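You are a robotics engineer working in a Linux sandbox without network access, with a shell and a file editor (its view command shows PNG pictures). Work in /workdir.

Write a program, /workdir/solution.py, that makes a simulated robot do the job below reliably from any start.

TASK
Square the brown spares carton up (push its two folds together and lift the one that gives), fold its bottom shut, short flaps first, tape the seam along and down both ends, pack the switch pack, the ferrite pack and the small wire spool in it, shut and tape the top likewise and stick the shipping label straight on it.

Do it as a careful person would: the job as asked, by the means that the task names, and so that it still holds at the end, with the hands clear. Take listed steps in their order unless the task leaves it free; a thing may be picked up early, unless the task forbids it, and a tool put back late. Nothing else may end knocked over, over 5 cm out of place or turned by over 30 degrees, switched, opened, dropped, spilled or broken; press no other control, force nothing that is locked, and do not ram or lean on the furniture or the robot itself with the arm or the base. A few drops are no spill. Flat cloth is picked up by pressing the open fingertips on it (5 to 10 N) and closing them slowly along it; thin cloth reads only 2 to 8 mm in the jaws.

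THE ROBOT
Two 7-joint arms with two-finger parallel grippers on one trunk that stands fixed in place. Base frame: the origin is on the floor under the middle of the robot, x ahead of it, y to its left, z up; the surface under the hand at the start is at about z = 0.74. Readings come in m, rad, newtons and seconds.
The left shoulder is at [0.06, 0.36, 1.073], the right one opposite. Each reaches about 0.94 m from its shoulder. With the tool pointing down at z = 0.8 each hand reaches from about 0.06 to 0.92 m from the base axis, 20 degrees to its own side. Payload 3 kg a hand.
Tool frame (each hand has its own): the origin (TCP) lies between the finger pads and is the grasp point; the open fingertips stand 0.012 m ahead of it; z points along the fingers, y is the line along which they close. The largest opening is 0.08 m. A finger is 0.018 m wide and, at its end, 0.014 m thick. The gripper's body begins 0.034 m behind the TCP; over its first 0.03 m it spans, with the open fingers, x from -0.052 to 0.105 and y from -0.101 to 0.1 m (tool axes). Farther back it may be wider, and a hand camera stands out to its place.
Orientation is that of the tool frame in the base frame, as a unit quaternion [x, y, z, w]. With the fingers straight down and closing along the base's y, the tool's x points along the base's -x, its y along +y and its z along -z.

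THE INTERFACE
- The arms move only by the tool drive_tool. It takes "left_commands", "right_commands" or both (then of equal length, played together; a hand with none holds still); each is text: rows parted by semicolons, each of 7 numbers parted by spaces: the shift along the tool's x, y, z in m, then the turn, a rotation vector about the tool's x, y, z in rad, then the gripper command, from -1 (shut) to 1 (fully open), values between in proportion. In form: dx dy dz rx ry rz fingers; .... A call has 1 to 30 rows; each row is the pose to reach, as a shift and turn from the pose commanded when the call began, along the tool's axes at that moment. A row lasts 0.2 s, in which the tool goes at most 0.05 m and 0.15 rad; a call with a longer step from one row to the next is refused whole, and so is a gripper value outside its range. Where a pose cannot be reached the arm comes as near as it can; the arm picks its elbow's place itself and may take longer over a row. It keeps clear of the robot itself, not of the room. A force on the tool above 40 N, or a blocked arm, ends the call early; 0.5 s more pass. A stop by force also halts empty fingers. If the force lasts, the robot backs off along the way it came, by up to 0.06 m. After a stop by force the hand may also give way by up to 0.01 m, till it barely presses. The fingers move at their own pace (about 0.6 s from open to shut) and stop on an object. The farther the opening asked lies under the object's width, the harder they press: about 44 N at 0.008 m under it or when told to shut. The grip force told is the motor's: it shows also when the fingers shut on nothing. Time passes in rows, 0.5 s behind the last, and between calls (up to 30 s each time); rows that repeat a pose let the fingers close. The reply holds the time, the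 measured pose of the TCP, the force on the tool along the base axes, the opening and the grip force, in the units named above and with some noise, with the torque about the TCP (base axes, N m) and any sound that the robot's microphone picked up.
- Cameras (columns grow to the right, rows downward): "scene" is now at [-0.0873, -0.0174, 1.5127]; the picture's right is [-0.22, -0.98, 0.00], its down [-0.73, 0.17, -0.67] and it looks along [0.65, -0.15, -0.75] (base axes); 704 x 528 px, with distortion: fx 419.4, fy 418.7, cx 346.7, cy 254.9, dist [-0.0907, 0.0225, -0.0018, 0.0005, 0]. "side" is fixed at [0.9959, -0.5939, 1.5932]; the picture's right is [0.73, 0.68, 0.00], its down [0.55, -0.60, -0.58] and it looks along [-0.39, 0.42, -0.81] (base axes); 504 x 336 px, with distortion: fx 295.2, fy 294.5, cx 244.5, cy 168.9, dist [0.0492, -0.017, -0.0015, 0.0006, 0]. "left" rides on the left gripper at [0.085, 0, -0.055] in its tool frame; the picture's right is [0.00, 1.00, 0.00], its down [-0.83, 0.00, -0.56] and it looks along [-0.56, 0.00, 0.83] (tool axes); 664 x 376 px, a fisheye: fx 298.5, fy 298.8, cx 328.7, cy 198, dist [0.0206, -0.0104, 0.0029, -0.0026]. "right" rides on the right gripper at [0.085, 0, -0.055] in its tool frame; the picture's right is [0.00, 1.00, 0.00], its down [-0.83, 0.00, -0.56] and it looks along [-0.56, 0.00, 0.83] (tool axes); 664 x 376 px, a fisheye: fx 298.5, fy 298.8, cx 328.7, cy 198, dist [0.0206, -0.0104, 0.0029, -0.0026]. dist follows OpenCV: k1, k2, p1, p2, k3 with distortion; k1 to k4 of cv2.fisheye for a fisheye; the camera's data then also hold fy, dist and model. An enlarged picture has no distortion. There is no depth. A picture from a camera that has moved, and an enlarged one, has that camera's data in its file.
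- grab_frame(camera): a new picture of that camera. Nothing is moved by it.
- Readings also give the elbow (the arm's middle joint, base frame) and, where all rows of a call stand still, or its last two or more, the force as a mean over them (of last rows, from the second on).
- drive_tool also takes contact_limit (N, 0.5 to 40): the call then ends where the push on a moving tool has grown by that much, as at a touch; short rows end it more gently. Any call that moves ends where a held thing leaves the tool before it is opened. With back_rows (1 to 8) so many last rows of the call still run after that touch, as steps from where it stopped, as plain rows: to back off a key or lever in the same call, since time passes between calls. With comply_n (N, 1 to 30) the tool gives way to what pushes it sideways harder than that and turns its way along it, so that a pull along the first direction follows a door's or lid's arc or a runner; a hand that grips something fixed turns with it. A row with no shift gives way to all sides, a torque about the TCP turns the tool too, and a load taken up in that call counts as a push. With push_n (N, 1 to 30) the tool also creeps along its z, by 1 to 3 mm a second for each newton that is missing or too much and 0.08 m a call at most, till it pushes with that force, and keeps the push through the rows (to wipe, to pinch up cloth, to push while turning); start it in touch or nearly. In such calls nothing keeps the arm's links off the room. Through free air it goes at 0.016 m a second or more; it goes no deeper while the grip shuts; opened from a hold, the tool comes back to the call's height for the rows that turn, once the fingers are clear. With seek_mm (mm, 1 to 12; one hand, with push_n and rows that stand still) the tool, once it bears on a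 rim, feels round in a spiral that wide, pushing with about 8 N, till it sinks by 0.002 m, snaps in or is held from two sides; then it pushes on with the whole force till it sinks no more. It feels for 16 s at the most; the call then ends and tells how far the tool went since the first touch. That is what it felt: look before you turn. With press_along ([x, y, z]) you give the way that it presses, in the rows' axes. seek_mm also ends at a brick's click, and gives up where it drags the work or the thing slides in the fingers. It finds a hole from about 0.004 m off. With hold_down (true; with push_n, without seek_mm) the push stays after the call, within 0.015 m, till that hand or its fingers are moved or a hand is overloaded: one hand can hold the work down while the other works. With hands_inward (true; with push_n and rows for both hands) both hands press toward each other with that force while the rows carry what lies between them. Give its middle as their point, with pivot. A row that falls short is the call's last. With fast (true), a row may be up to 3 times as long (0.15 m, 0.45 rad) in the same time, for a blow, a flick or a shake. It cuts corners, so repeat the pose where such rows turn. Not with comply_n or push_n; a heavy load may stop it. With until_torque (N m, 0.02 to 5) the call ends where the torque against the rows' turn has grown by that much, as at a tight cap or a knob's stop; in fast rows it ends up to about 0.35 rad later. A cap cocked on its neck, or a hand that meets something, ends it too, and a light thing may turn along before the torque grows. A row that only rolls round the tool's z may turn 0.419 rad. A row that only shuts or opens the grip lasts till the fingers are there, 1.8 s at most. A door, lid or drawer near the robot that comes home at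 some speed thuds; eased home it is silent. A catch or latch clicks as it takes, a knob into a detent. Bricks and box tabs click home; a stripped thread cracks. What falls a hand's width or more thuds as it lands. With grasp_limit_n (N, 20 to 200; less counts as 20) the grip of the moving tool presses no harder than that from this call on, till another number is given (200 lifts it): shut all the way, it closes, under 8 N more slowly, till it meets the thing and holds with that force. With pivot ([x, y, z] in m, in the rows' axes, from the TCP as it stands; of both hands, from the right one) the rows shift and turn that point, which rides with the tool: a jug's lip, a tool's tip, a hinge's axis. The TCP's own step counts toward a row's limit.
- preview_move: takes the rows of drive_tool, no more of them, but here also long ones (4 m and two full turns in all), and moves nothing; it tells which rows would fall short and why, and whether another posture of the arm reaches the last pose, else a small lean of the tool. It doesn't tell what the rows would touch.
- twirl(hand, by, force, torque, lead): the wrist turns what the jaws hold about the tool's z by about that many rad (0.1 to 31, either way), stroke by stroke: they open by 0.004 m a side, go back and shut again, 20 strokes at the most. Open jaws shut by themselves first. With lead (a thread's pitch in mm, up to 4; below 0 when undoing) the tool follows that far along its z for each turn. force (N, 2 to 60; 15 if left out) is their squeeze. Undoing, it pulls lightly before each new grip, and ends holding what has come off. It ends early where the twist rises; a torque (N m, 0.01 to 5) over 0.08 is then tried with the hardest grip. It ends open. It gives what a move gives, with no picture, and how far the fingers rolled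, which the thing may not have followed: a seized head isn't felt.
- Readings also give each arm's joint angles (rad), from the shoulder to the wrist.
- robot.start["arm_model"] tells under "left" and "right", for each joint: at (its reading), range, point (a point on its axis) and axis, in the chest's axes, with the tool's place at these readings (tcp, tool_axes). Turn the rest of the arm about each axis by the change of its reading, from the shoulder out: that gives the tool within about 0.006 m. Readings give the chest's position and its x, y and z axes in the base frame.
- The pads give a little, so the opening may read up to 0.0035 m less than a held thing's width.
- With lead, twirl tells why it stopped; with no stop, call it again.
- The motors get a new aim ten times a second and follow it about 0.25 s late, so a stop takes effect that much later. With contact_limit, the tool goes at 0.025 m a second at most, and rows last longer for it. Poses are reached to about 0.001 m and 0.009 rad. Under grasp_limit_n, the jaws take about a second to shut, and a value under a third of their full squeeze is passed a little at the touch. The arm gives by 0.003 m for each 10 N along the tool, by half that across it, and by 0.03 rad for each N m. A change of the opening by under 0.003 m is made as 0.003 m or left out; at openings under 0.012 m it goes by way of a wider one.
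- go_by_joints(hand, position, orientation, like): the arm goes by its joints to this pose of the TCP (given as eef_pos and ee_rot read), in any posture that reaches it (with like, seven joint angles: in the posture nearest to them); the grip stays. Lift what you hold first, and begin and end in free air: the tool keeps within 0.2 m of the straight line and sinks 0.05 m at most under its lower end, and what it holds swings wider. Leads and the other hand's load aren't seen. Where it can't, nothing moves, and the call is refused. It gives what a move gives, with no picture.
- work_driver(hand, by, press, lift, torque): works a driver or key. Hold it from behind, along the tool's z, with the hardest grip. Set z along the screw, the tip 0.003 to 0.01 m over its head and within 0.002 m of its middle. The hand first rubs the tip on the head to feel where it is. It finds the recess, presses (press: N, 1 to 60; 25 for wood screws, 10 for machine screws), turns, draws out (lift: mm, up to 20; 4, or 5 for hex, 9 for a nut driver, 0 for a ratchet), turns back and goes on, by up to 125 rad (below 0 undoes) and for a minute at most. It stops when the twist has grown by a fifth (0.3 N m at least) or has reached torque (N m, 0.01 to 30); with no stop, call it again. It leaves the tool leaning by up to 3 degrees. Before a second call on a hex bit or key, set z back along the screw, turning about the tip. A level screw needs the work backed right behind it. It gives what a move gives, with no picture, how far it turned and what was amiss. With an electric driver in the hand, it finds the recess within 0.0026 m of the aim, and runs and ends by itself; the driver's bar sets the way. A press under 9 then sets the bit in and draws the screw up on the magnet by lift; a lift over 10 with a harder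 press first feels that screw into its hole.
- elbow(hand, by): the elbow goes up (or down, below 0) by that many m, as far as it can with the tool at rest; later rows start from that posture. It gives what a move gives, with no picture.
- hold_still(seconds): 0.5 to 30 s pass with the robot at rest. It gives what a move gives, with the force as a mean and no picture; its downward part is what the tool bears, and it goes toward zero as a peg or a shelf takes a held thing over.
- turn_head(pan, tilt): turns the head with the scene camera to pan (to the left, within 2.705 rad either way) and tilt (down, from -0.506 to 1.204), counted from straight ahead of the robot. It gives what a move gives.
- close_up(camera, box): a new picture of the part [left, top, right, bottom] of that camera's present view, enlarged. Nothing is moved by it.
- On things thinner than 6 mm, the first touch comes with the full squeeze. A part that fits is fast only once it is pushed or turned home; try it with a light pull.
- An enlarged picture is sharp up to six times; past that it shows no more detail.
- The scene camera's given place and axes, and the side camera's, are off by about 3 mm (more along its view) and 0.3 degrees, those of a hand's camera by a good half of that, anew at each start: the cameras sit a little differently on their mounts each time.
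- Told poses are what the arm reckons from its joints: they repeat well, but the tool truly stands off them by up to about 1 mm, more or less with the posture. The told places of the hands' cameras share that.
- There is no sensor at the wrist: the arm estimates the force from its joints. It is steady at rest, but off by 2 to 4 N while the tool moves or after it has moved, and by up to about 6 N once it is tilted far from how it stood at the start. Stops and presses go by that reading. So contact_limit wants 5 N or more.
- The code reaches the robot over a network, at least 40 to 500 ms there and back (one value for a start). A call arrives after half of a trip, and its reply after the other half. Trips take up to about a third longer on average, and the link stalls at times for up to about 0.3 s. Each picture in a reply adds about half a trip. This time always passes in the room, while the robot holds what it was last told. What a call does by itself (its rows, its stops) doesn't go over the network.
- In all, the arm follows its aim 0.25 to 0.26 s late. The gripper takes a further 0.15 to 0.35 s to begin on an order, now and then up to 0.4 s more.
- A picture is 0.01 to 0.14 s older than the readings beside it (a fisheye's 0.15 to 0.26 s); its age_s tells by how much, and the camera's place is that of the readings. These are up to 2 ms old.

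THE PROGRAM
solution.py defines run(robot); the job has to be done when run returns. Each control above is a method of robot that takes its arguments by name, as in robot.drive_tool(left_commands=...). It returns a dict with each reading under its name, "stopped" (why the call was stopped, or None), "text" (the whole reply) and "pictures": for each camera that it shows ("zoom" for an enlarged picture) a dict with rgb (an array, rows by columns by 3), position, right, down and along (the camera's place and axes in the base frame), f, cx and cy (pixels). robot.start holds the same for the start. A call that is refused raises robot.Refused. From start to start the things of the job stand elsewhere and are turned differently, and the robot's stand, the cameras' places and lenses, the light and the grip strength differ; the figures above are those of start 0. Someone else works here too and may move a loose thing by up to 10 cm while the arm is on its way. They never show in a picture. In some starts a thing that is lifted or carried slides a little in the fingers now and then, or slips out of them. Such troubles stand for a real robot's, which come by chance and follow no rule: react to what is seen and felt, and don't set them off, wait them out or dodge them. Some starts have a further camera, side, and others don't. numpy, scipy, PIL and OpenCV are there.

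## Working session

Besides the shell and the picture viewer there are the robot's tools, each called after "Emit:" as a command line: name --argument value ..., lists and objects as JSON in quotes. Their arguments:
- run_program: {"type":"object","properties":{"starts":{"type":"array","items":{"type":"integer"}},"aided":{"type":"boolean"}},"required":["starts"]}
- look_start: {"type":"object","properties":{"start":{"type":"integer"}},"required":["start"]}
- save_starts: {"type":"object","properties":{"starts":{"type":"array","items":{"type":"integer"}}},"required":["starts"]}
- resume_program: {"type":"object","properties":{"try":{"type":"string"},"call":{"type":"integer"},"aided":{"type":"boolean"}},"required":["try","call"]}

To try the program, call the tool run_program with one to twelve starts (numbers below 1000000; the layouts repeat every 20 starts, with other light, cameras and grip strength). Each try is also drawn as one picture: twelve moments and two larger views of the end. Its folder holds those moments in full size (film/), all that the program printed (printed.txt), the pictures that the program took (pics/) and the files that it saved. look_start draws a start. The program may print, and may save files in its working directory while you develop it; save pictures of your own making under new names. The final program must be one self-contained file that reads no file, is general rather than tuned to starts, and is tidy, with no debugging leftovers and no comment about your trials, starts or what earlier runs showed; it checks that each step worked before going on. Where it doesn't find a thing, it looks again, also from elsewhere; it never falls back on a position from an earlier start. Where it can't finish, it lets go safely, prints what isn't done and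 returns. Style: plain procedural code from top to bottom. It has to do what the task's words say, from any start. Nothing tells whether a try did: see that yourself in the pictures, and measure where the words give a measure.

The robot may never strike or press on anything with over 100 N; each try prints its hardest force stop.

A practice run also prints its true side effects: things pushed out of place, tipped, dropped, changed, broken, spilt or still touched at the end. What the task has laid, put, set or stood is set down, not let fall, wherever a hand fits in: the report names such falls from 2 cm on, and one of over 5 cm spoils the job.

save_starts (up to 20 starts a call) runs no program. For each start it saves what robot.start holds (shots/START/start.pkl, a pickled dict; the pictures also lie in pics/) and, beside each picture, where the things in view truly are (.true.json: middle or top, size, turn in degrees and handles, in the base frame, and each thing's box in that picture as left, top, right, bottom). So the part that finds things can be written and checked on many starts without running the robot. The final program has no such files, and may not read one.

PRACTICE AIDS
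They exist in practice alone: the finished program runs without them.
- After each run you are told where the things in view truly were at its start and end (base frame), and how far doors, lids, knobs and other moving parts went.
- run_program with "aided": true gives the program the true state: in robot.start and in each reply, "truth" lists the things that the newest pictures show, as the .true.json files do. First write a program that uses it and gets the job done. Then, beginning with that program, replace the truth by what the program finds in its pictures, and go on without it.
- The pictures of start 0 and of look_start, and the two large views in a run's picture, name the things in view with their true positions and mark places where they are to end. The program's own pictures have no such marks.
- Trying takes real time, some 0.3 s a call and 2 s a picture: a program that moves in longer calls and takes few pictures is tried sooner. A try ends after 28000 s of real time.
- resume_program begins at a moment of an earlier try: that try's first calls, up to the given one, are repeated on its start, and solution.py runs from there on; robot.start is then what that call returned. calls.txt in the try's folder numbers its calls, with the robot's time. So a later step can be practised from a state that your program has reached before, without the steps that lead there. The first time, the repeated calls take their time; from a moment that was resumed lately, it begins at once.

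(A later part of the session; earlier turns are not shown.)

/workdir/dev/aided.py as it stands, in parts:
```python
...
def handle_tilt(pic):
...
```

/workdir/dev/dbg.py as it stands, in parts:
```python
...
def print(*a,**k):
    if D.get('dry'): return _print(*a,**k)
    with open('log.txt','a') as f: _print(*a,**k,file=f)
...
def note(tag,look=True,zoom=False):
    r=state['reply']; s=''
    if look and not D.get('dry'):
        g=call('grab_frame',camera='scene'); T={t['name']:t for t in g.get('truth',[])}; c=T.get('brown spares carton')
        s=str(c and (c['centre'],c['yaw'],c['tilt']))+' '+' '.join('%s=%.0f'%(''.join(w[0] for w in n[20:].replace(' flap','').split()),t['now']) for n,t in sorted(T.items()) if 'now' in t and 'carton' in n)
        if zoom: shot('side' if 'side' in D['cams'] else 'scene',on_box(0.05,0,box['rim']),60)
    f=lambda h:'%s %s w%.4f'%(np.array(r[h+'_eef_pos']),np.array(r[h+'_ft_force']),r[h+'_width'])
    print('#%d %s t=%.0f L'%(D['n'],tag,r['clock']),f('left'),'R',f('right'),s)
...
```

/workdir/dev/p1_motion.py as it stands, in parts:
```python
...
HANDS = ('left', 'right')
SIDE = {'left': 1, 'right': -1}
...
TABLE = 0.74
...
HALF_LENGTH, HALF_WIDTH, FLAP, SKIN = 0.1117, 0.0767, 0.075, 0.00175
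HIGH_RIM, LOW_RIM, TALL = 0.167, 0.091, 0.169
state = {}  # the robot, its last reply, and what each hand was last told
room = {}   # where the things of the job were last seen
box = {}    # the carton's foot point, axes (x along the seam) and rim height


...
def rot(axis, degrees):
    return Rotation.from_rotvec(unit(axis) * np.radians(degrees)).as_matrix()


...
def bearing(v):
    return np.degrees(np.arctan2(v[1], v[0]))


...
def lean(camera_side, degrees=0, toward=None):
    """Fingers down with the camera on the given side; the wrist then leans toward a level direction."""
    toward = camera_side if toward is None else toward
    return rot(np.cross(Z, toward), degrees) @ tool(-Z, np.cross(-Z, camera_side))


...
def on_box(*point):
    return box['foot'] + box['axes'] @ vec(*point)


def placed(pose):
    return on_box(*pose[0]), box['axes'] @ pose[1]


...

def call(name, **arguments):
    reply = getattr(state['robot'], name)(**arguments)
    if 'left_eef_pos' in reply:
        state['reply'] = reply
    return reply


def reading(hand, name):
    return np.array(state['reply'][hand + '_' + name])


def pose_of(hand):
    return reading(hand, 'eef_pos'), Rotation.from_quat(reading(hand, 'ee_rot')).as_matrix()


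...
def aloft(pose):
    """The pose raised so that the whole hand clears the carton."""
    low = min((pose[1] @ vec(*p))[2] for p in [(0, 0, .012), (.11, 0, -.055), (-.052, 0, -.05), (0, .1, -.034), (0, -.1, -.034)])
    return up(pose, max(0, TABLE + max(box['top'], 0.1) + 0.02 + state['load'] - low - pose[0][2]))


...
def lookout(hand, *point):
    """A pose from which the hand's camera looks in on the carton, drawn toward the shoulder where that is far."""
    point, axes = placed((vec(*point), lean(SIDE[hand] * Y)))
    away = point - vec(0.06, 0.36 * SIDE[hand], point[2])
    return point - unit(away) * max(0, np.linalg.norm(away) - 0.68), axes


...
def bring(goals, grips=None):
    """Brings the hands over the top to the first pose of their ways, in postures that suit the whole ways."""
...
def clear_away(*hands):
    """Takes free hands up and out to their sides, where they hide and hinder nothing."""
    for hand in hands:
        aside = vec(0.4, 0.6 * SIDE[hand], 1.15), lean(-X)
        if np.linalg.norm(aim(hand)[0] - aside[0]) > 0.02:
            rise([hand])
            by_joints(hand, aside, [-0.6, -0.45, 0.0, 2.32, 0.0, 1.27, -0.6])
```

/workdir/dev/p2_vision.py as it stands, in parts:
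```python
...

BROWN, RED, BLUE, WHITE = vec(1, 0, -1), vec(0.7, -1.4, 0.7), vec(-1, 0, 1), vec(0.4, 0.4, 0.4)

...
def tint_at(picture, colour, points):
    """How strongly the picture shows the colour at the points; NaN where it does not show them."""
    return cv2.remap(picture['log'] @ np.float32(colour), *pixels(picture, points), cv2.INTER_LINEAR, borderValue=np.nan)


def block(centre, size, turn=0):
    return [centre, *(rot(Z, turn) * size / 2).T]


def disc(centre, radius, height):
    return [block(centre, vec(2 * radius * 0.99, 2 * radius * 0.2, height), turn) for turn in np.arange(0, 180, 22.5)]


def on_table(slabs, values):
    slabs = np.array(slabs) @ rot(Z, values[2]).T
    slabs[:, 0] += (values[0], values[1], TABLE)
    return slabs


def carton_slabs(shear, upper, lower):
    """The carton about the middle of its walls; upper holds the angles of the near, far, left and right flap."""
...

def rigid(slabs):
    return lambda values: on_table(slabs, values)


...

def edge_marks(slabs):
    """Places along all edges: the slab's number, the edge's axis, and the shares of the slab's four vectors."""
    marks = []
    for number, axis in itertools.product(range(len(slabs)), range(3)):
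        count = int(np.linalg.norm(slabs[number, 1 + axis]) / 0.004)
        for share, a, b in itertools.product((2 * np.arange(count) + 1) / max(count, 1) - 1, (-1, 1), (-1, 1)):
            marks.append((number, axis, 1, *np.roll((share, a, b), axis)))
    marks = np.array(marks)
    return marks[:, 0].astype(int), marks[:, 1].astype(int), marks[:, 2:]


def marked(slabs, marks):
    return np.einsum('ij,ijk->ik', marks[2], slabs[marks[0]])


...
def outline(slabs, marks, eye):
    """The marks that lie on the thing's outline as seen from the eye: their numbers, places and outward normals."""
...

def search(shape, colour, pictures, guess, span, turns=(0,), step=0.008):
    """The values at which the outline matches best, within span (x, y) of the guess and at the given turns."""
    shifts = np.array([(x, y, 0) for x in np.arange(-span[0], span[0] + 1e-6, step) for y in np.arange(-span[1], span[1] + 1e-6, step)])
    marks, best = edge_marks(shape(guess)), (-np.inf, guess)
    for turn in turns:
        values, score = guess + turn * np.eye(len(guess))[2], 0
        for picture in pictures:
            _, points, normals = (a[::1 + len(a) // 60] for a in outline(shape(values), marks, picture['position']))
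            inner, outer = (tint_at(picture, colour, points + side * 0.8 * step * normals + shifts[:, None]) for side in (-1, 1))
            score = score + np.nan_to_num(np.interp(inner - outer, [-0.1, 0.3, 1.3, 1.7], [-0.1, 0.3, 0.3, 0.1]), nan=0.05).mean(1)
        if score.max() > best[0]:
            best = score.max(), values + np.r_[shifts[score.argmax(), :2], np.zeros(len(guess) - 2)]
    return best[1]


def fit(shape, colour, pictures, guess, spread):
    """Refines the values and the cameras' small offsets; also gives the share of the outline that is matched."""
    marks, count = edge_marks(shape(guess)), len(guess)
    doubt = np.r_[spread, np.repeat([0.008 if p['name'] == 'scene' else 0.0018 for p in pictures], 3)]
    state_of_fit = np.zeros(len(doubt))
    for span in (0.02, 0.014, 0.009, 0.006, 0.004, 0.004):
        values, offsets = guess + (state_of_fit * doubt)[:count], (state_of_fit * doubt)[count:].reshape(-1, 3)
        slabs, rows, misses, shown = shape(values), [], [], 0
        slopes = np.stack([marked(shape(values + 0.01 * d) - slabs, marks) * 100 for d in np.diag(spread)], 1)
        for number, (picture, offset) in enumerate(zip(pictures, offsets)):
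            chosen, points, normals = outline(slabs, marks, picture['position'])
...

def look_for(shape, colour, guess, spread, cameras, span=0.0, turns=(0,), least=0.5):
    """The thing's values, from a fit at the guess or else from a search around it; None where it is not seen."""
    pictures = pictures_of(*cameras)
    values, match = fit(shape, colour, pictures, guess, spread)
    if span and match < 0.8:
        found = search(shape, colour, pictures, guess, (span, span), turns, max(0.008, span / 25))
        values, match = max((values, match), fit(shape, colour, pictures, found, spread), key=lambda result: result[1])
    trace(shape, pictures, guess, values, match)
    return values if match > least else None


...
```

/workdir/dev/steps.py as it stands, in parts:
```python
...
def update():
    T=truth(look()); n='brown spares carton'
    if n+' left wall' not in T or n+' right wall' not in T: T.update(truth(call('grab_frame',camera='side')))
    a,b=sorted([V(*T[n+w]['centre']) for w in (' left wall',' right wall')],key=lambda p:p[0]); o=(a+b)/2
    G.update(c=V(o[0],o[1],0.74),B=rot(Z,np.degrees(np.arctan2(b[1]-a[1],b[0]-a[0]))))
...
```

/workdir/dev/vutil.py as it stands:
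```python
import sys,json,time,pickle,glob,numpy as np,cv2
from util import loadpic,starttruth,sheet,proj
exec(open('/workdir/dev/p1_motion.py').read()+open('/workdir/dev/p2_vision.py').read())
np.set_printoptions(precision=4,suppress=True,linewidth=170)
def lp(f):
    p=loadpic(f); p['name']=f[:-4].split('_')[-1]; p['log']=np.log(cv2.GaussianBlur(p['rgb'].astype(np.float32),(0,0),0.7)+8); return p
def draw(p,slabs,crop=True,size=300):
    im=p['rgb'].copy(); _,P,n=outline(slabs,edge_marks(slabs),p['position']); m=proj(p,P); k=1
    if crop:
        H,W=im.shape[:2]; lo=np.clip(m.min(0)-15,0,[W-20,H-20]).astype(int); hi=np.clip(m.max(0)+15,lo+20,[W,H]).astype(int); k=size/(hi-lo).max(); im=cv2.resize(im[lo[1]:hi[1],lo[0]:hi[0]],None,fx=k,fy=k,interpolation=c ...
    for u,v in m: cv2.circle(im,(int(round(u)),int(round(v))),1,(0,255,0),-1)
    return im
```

View /workdir/pics/a.png

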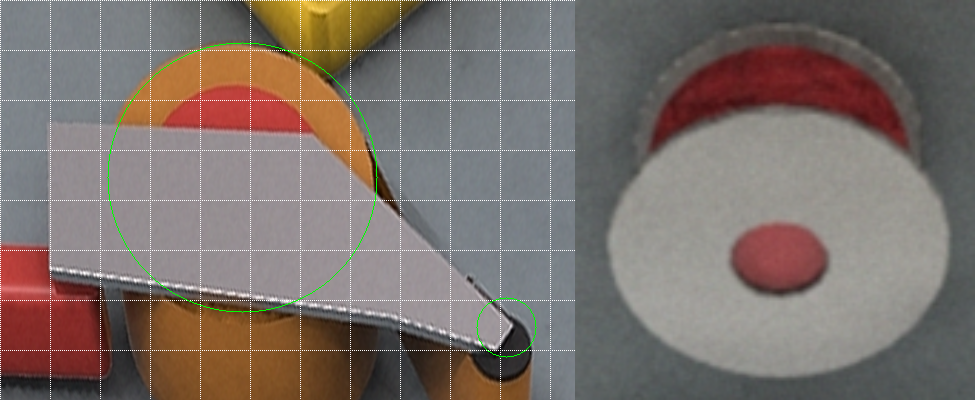

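```bash
cd /workdir/dev; mkdir -p old; cp p1_motion.py p2_vision.py p3_job.py dbg.py aided.py old/; python3 - <<'E'
import re
s=open('p1_motion.py').read()
s=s.replace("""room = {}   # where the things of the job were last seen
""","""room = {}   # where the things of the job were last seen
lies = {}   # and in which of their forms they lay
""")
s=s.replace("""    reply = getattr(state['robot'], name)(**arguments)
""","""    try:
        reply = getattr(state['robot'], name)(**arguments)
    except state['robot'].Refused as refusal:
        raise RuntimeError('a move was refused (%s)' % refusal)
""")
s=s.replace(" + 0.02 + state['load'] - low"," + 0.02 - low")
s=s.replace("""def call(name, **arguments):""","""def check(holds, trouble):
    if not holds:
        raise RuntimeError(trouble)


def call(name, **arguments):""")
open('p1_motion.py','w').write(s)

s=open('p2_vision.py').read()
a=s.index("def rigid(slabs):"); b=s.index("def edge_marks(slabs):")
s=s[:a]+s[b:]
s=s.replace("BROWN, RED, BLUE, WHITE = vec(1, 0, -1), vec(0.7, -1.4, 0.7), vec(-1, 0, 1), vec(0.4, 0.4, 0.4)",
"BROWN, ORANGE, RED = vec(1, 0, -1), vec(0.7, -0.7, 0), vec(0.7, -1.4, 0.7)\nBLUE, WHITE = vec(-1, 0, 1), vec(0.4, 0.4, 0.4)")
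s=s.replace("def marked(slabs, marks):",'''def rigid(slabs, colour, plain=(), **facts):
    """A form in which a thing may lie; its plain slabs hide others and show no edge of their own."""
    return dict(facts, shape=lambda values: on_table([*slabs, *plain], values), colour=colour, marks=edge_marks(np.array(slabs)))


def pack_forms(colour, length, width, height):
    """A pack flat or on its side, showing by its top alone or as a whole."""
    return [rigid([block((size[2] - deep / 2) * Z, vec(*size[:2], deep))], colour, size=size)
            for size in (vec(length, width, height), vec(length, height, width)) for deep in (0.001, size[2])]


def gun_form(roll, pitch, height):
    """The tape gun, rolled about its handle; in its own axes x runs from handle to roller and z away from the plate."""
    handle = [block(vec(-0.0875, -0.017, 0), size) for size in (vec(0.131, 0.022, 0.024), vec(0.131, 0.012, 0.034))]
    plate = [[vec(0.0125, -0.003, -0.028), vec(0.0525, -0.004, 0), 0.031 * Y, 0.001 * Z],
             [vec(0.08, -0.014, -0.028), vec(0.0375, -0.0365, 0), vec(0.022, -0.003, 0), 0.001 * Z]]
    axes = rot(Y, pitch) @ rot(X, roll)
    slabs = np.array(handle + disc(vec(0.037, 0.009, 0), 0.054, 0.048) + plate) @ axes.T
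    slabs[:, 0, 2] += height
    return rigid(slabs[:-2], ORANGE, slabs[-2:], roll=roll, axes=axes, height=height)


LYING = dict(shape=lying_carton, colour=BROWN, marks=edge_marks(carton_slabs(90, [0] * 4, 0)))
STANDING = dict(LYING, shape=standing_carton)
FORMS = {'switch pack': pack_forms(WHITE, 0.1, 0.052, 0.034),
         'ferrite pack': pack_forms(BLUE, 0.09, 0.05, 0.032),
         'small wire spool': [rigid(disc(0.031 * Z, 0.027, 0.002), WHITE, size=vec(0.054, 0.054, 0.032)),
                              rigid(np.array(disc(0.027 * Y, 0.023, 0.028)) @ rot(X, 90).T, RED, size=vec(0.054, 0.032, 0.054))],
         'shipping label': [rigid([block(0.075 * Z, vec(0.1, 0.07, 0.001))], WHITE / 2.5)],
         'stuck label': [rigid([block((LOW_RIM + SKIN) * Z, vec(0.1, 0.07, 0.001))], BLUE)],
         'tape gun': [gun_form(0, 0, 0.029), gun_form(180, -6, 0.028), gun_form(90, -6.8, 0.046), gun_form(-90, -20.8, 0.049)]}


def marked(slabs, marks):''')
s=s.replace("def search(shape, colour, pictures, guess, span, turns=(0,), step=0.008):\n    \"\"\"The values at which the outline matches best, within span (x, y) of the guess and at the given turns.\"\"\"\n    shifts = np.array([(x, y, 0) for x in np.arange(-span[0], span[0] + 1e-6, step) for y in np.arange(-span[1], span[1] + 1e-6, step)])\n    marks, best = edge_marks(shape(guess)), (-np.inf, guess)",
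"def search(form, pictures, guess, span, turns):\n    \"\"\"The values at which the outline matches best, within span of the guess and at the given turns.\"\"\"\n    step, best = max(0.008, span / 25), (-np.inf, guess)\n    shifts = np.array([(x, y, 0) for x, y in itertools.product(np.arange(-span, span + 1e-6, step), repeat=2)])")
s=s.replace("outline(shape(values), marks, picture['position']))\n            inner, outer = (tint_at(picture, colour,","outline(form['shape'](values), form['marks'], picture['position']))\n            inner, outer = (tint_at(picture, form['colour'],")
s=s.replace("def fit(shape, colour, pictures, guess, spread):","def fit(form, pictures, guess, spread):")
s=s.replace("    marks, count = edge_marks(shape(guess)), len(guess)","    shape, colour, marks, count = form['shape'], form['colour'], form['marks'], len(guess)")
a=s.index("def look_for(")
s=s[:a]+'''def look_for(choices, spread, cameras, span=0.0, turns=(0,), enough=0.8):
    """Fits each pair of a form and a guess, searching around them if none fits; gives the best values, match and form."""
    state['pictures'] = pictures = pictures_of(*cameras)
    fits = [(*fit(form, pictures, guess, spread), form) for form, guess in choices]
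    for form, guess in choices:
        if span and max(match for _, match, _ in fits) < enough:
            fits.append((*fit(form, pictures, search(form, pictures, guess, span, turns), spread), form))
    trace(pictures, fits)
    return max(fits, key=lambda result: result[1])


def face(point):
    ahead = point - vec(-0.1, 0, 1.5)
    call('turn_head', pan=float(np.arctan2(ahead[1], ahead[0])), tilt=float(np.arctan2(-ahead[2], np.hypot(*ahead[:2]))))


def find(name, choices, span, turns):
    """Looks for a thing from the head, then with the hands out of the way, then also from a hand over its place."""
    guess = choices[0][1]
    spread = np.r_[0.02, 0.02, 10, [5] * (len(guess) - 3)]
    hand = 'left' if guess[1] > -0.15 else 'right'
    for cameras, least in ((['scene'], 0.8), (['scene'], 0.7), (['scene', hand], 0.55)):
        if hand in cameras:
            bring({hand: [(vec(np.clip(guess[0], 0.4, 0.55), guess[1], 1.1), lean(SIDE[hand] * Y))]}, {hand: 1})
        values, match, form = look_for(choices, spread, cameras, span, turns, 0.88)
        if match > least:
            return values, form
        clear_away(*HANDS)
        face(vec(*guess[:2], TABLE))
    raise RuntimeError('the %s was not found' % name)


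def find_thing(name, guess, span, turns, forms=None):
    room[name], lies[name] = find(name, [(form, guess) for form in FORMS[name][:forms]], span, turns)


def see_near(name, hand):
    """Looks at a thing from the hand over it; gives how far it lies from where it was thought to."""
    values, match, lies[name] = look_for([(form, room[name]) for form in FORMS[name]], vec(0.02, 0.02, 10), [hand],
                                         0.11, range(-45, 46, 9), 0.7)
    check(match > 0.6, 'the %s is not where it was' % name)
    shift, room[name] = np.linalg.norm((values - room[name])[:2]), values
    return shift


def box_values():
    return vec(*box['foot'][:2], bearing(box['axes'][:, 0]), box['shear'], *box['flaps'])


def put_box(values):
    box.update(foot=vec(*values[:2], TABLE), axes=rot(Z, values[2]), shear=values[3])


def see_lying(shears, doubt):
    """Looks at the flat or opened carton; gives how far it lies from where it was thought to."""
    before = box['foot']
    values, match, _ = look_for([(LYING, np.r_[box_values()[:3], shear]) for shear in shears], vec(0.02, 0.02, 5, doubt),
                                HANDS + ('scene',), 0.14, range(-30, 31, 6), 0.75)
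    check(match > 0.5, 'the carton was not seen lying')
    put_box(values)
    return np.linalg.norm(box['foot'] - before)


def see_standing(hands=HANDS, doubt=(3, 10, 10, 10, 10), others=(), **expected):
    """Looks down on the standing carton from its sides and from the head; others are further ways its flaps may stand."""
    box.update(expected)
    if hands:
        bring({hand: [lookout(hand, 0, 0.12 * SIDE[hand], box['rim'] + 0.19)] for hand in hands}, dict.fromkeys(hands, 1))
    choices = [(STANDING, np.r_[box_values()[:4], flaps]) for flaps in (box['flaps'], *others)]
    values, match, _ = look_for(choices, vec(0.02, 0.02, 5, *doubt), (hands or HANDS) + ('scene',), 0.14, range(-30, 31, 10), 0.65)
    check(match > 0.5, 'the carton was not seen standing')
    put_box(values)
    box['flaps'] = values[4:]


def see_tape():
    """Looks in from both ends at the seam and the end walls; all along, the tape shows redder than the card beside it."""
    bring({hand: [placed((vec(-0.13 * SIDE[hand], 0, box['rim'] + 0.07), lean(-SIDE[hand] * X, 10)))] for hand in HANDS},
          dict.fromkeys(HANDS, 1))
    see_standing((), (3, 2, 2, 4, 4), flaps=[90] * 4)
    across = np.outer([-0.04, -0.012, 0.012, 0.04], box['axes'][:, 1] + box['axes'][:, 0] / np.tan(np.radians(box['shear'])))
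    for hand, picture in zip(HANDS, state['pictures']):
        path = [(u, SKIN) for u in np.arange(0, 0.11, 0.02)] + [(HALF_LENGTH + SKIN, -down) for down in (0.014, 0.033, 0.052)]
        tints = tint_at(picture, ORANGE, np.array([on_box(-SIDE[hand] * u, 0, box['rim'] + z) + across for u, z in path]))
        note('tape %s' % np.round(tints @ vec(-0.5, 0.5, 0.5, -0.5), 2), False)
        check(not (tints @ vec(-0.5, 0.5, 0.5, -0.5) < 0.03).any(), 'the tape has a gap')


def see_inside(name):
    """Where along the carton the latest pictures show the thing's colour in it, if they do."""
    colour, level, least = {'switch pack': (BLUE, -0.3, 60), 'ferrite pack': (BLUE, 0.3, 40), 'small wire spool': (RED, 0.3, 4)}[name]
    grid = np.stack(np.meshgrid(np.arange(-0.1, 0.101, 0.004), np.arange(-0.064, 0.065, 0.004), [0.04]), -1)[:, :, 0]
    shown = np.zeros(grid.shape[:2], bool)
    for picture in state['pictures']:
        eye = (picture['position'] - box['foot']) @ box['axes']
        at_rim = grid + (eye - grid) * (LOW_RIM - 0.04) / (eye[2] - 0.04)
        shown |= (tint_at(picture, colour, grid @ box['axes'].T + box['foot']) > level) & (abs(at_rim[..., :2]) < (0.104, 0.07)).all(-1)
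    note('inside %s %d' % (name, shown.sum()), False)
    return grid[shown, 0].mean() if shown.sum() >= least else None


def see_handle():
    """The tilt of the gun's handle in the jaws, and the place of its front end in the tool's axes, from its outline."""
    picture, = pictures_of('right')
    (point, axes), width = pose_of('right'), 0.022 if reading('right', 'width') < 0.028 else 0.034
    eye = (picture['position'] - point) @ axes

    def red_run(points):
        return np.cumprod(tint_at(picture, RED, points @ axes.T + point) > 0.2, -1).sum(-1) * 0.0001

    middles, steps = np.array([(x, 0, -0.022) for x in np.arange(0.012, 0.07, 0.002)]), np.arange(0, 0.05, 0.0001)[:, None]
    spans = red_run(middles[:, None] + steps * Y) + red_run(middles[:, None] - steps * Y)
    check(spans.min() > 0.01, 'the gun does not sit in the jaws')
    slope, depth = np.polyfit(*(eye + (middles - eye) * width / spans[:, None]).T[::2], 1)
    ray = middles[0] - red_run(middles[:1, None] - 2 * steps * X) * 2 * X - eye
    end = eye + ray * (depth - 0.005 + slope * eye[0] - eye[2]) / (ray[2] - slope * ray[0])
    return -np.degrees(np.arctan(slope)), vec(end[0], 0, depth + slope * end[0] + 0.0226 - width / 2)
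'''
open('p2_vision.py','w').write(s)
E
cat > t28.py <<'E'
from vutil import *
exec(open('aided.py').read())
trace=lambda *a:0
for f in sorted(glob.glob('/workdir/runs/06[23]*/pics/*right.png'))+sorted(glob.glob('/workdir/runs/04[139]*/pics/*right.png'))[::3]:
    p=lp(f); m=handle_tilt(p)
    if m is None or abs(m[1]+0.022)>0.012 or m[2]>0.002: continue
    Ct=np.array([[0,1,0],[-0.8267,0,-0.5627],[-0.5627,0,0.8267]]); Cw=np.array([p['right'],p['down'],p['along']]); A=Cw.T@Ct
    pictures_of=lambda c:[p]; pose_of=lambda h:(p['position']-A@vec(0.085,0,-0.055),A); reading=lambda h,n:0.022
    try: t,e=see_handle(); print(f[14:25],f[-13:-4],'old %.1f %.4f'%(m[0],m[1]),'new %.1f'%t,e)
    except RuntimeError as e: print(f,m,e)
E
OMP_NUM_THREADS=1 python3 t28.py
```

```text
Traceback (most recent call last):
  File "<string>", line 100, in call
KeyError: 'robot'

During handling of the above exception, another exception occurred:

Traceback (most recent call last):
  File "/workdir/dev/t28.py", line 9, in <module>
    try: t,e=see_handle(); print(f[14:25],f[-13:-4],'old %.1f %.4f'%(m[0],m[1]),'new %.1f'%t,e)
             ~~~~~~~~~~^^
  File "<string>", line 686, in see_handle
  File "<string>", line 407, in pictures_of
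  File "<string>", line 101, in call
KeyError: 'robot'
```

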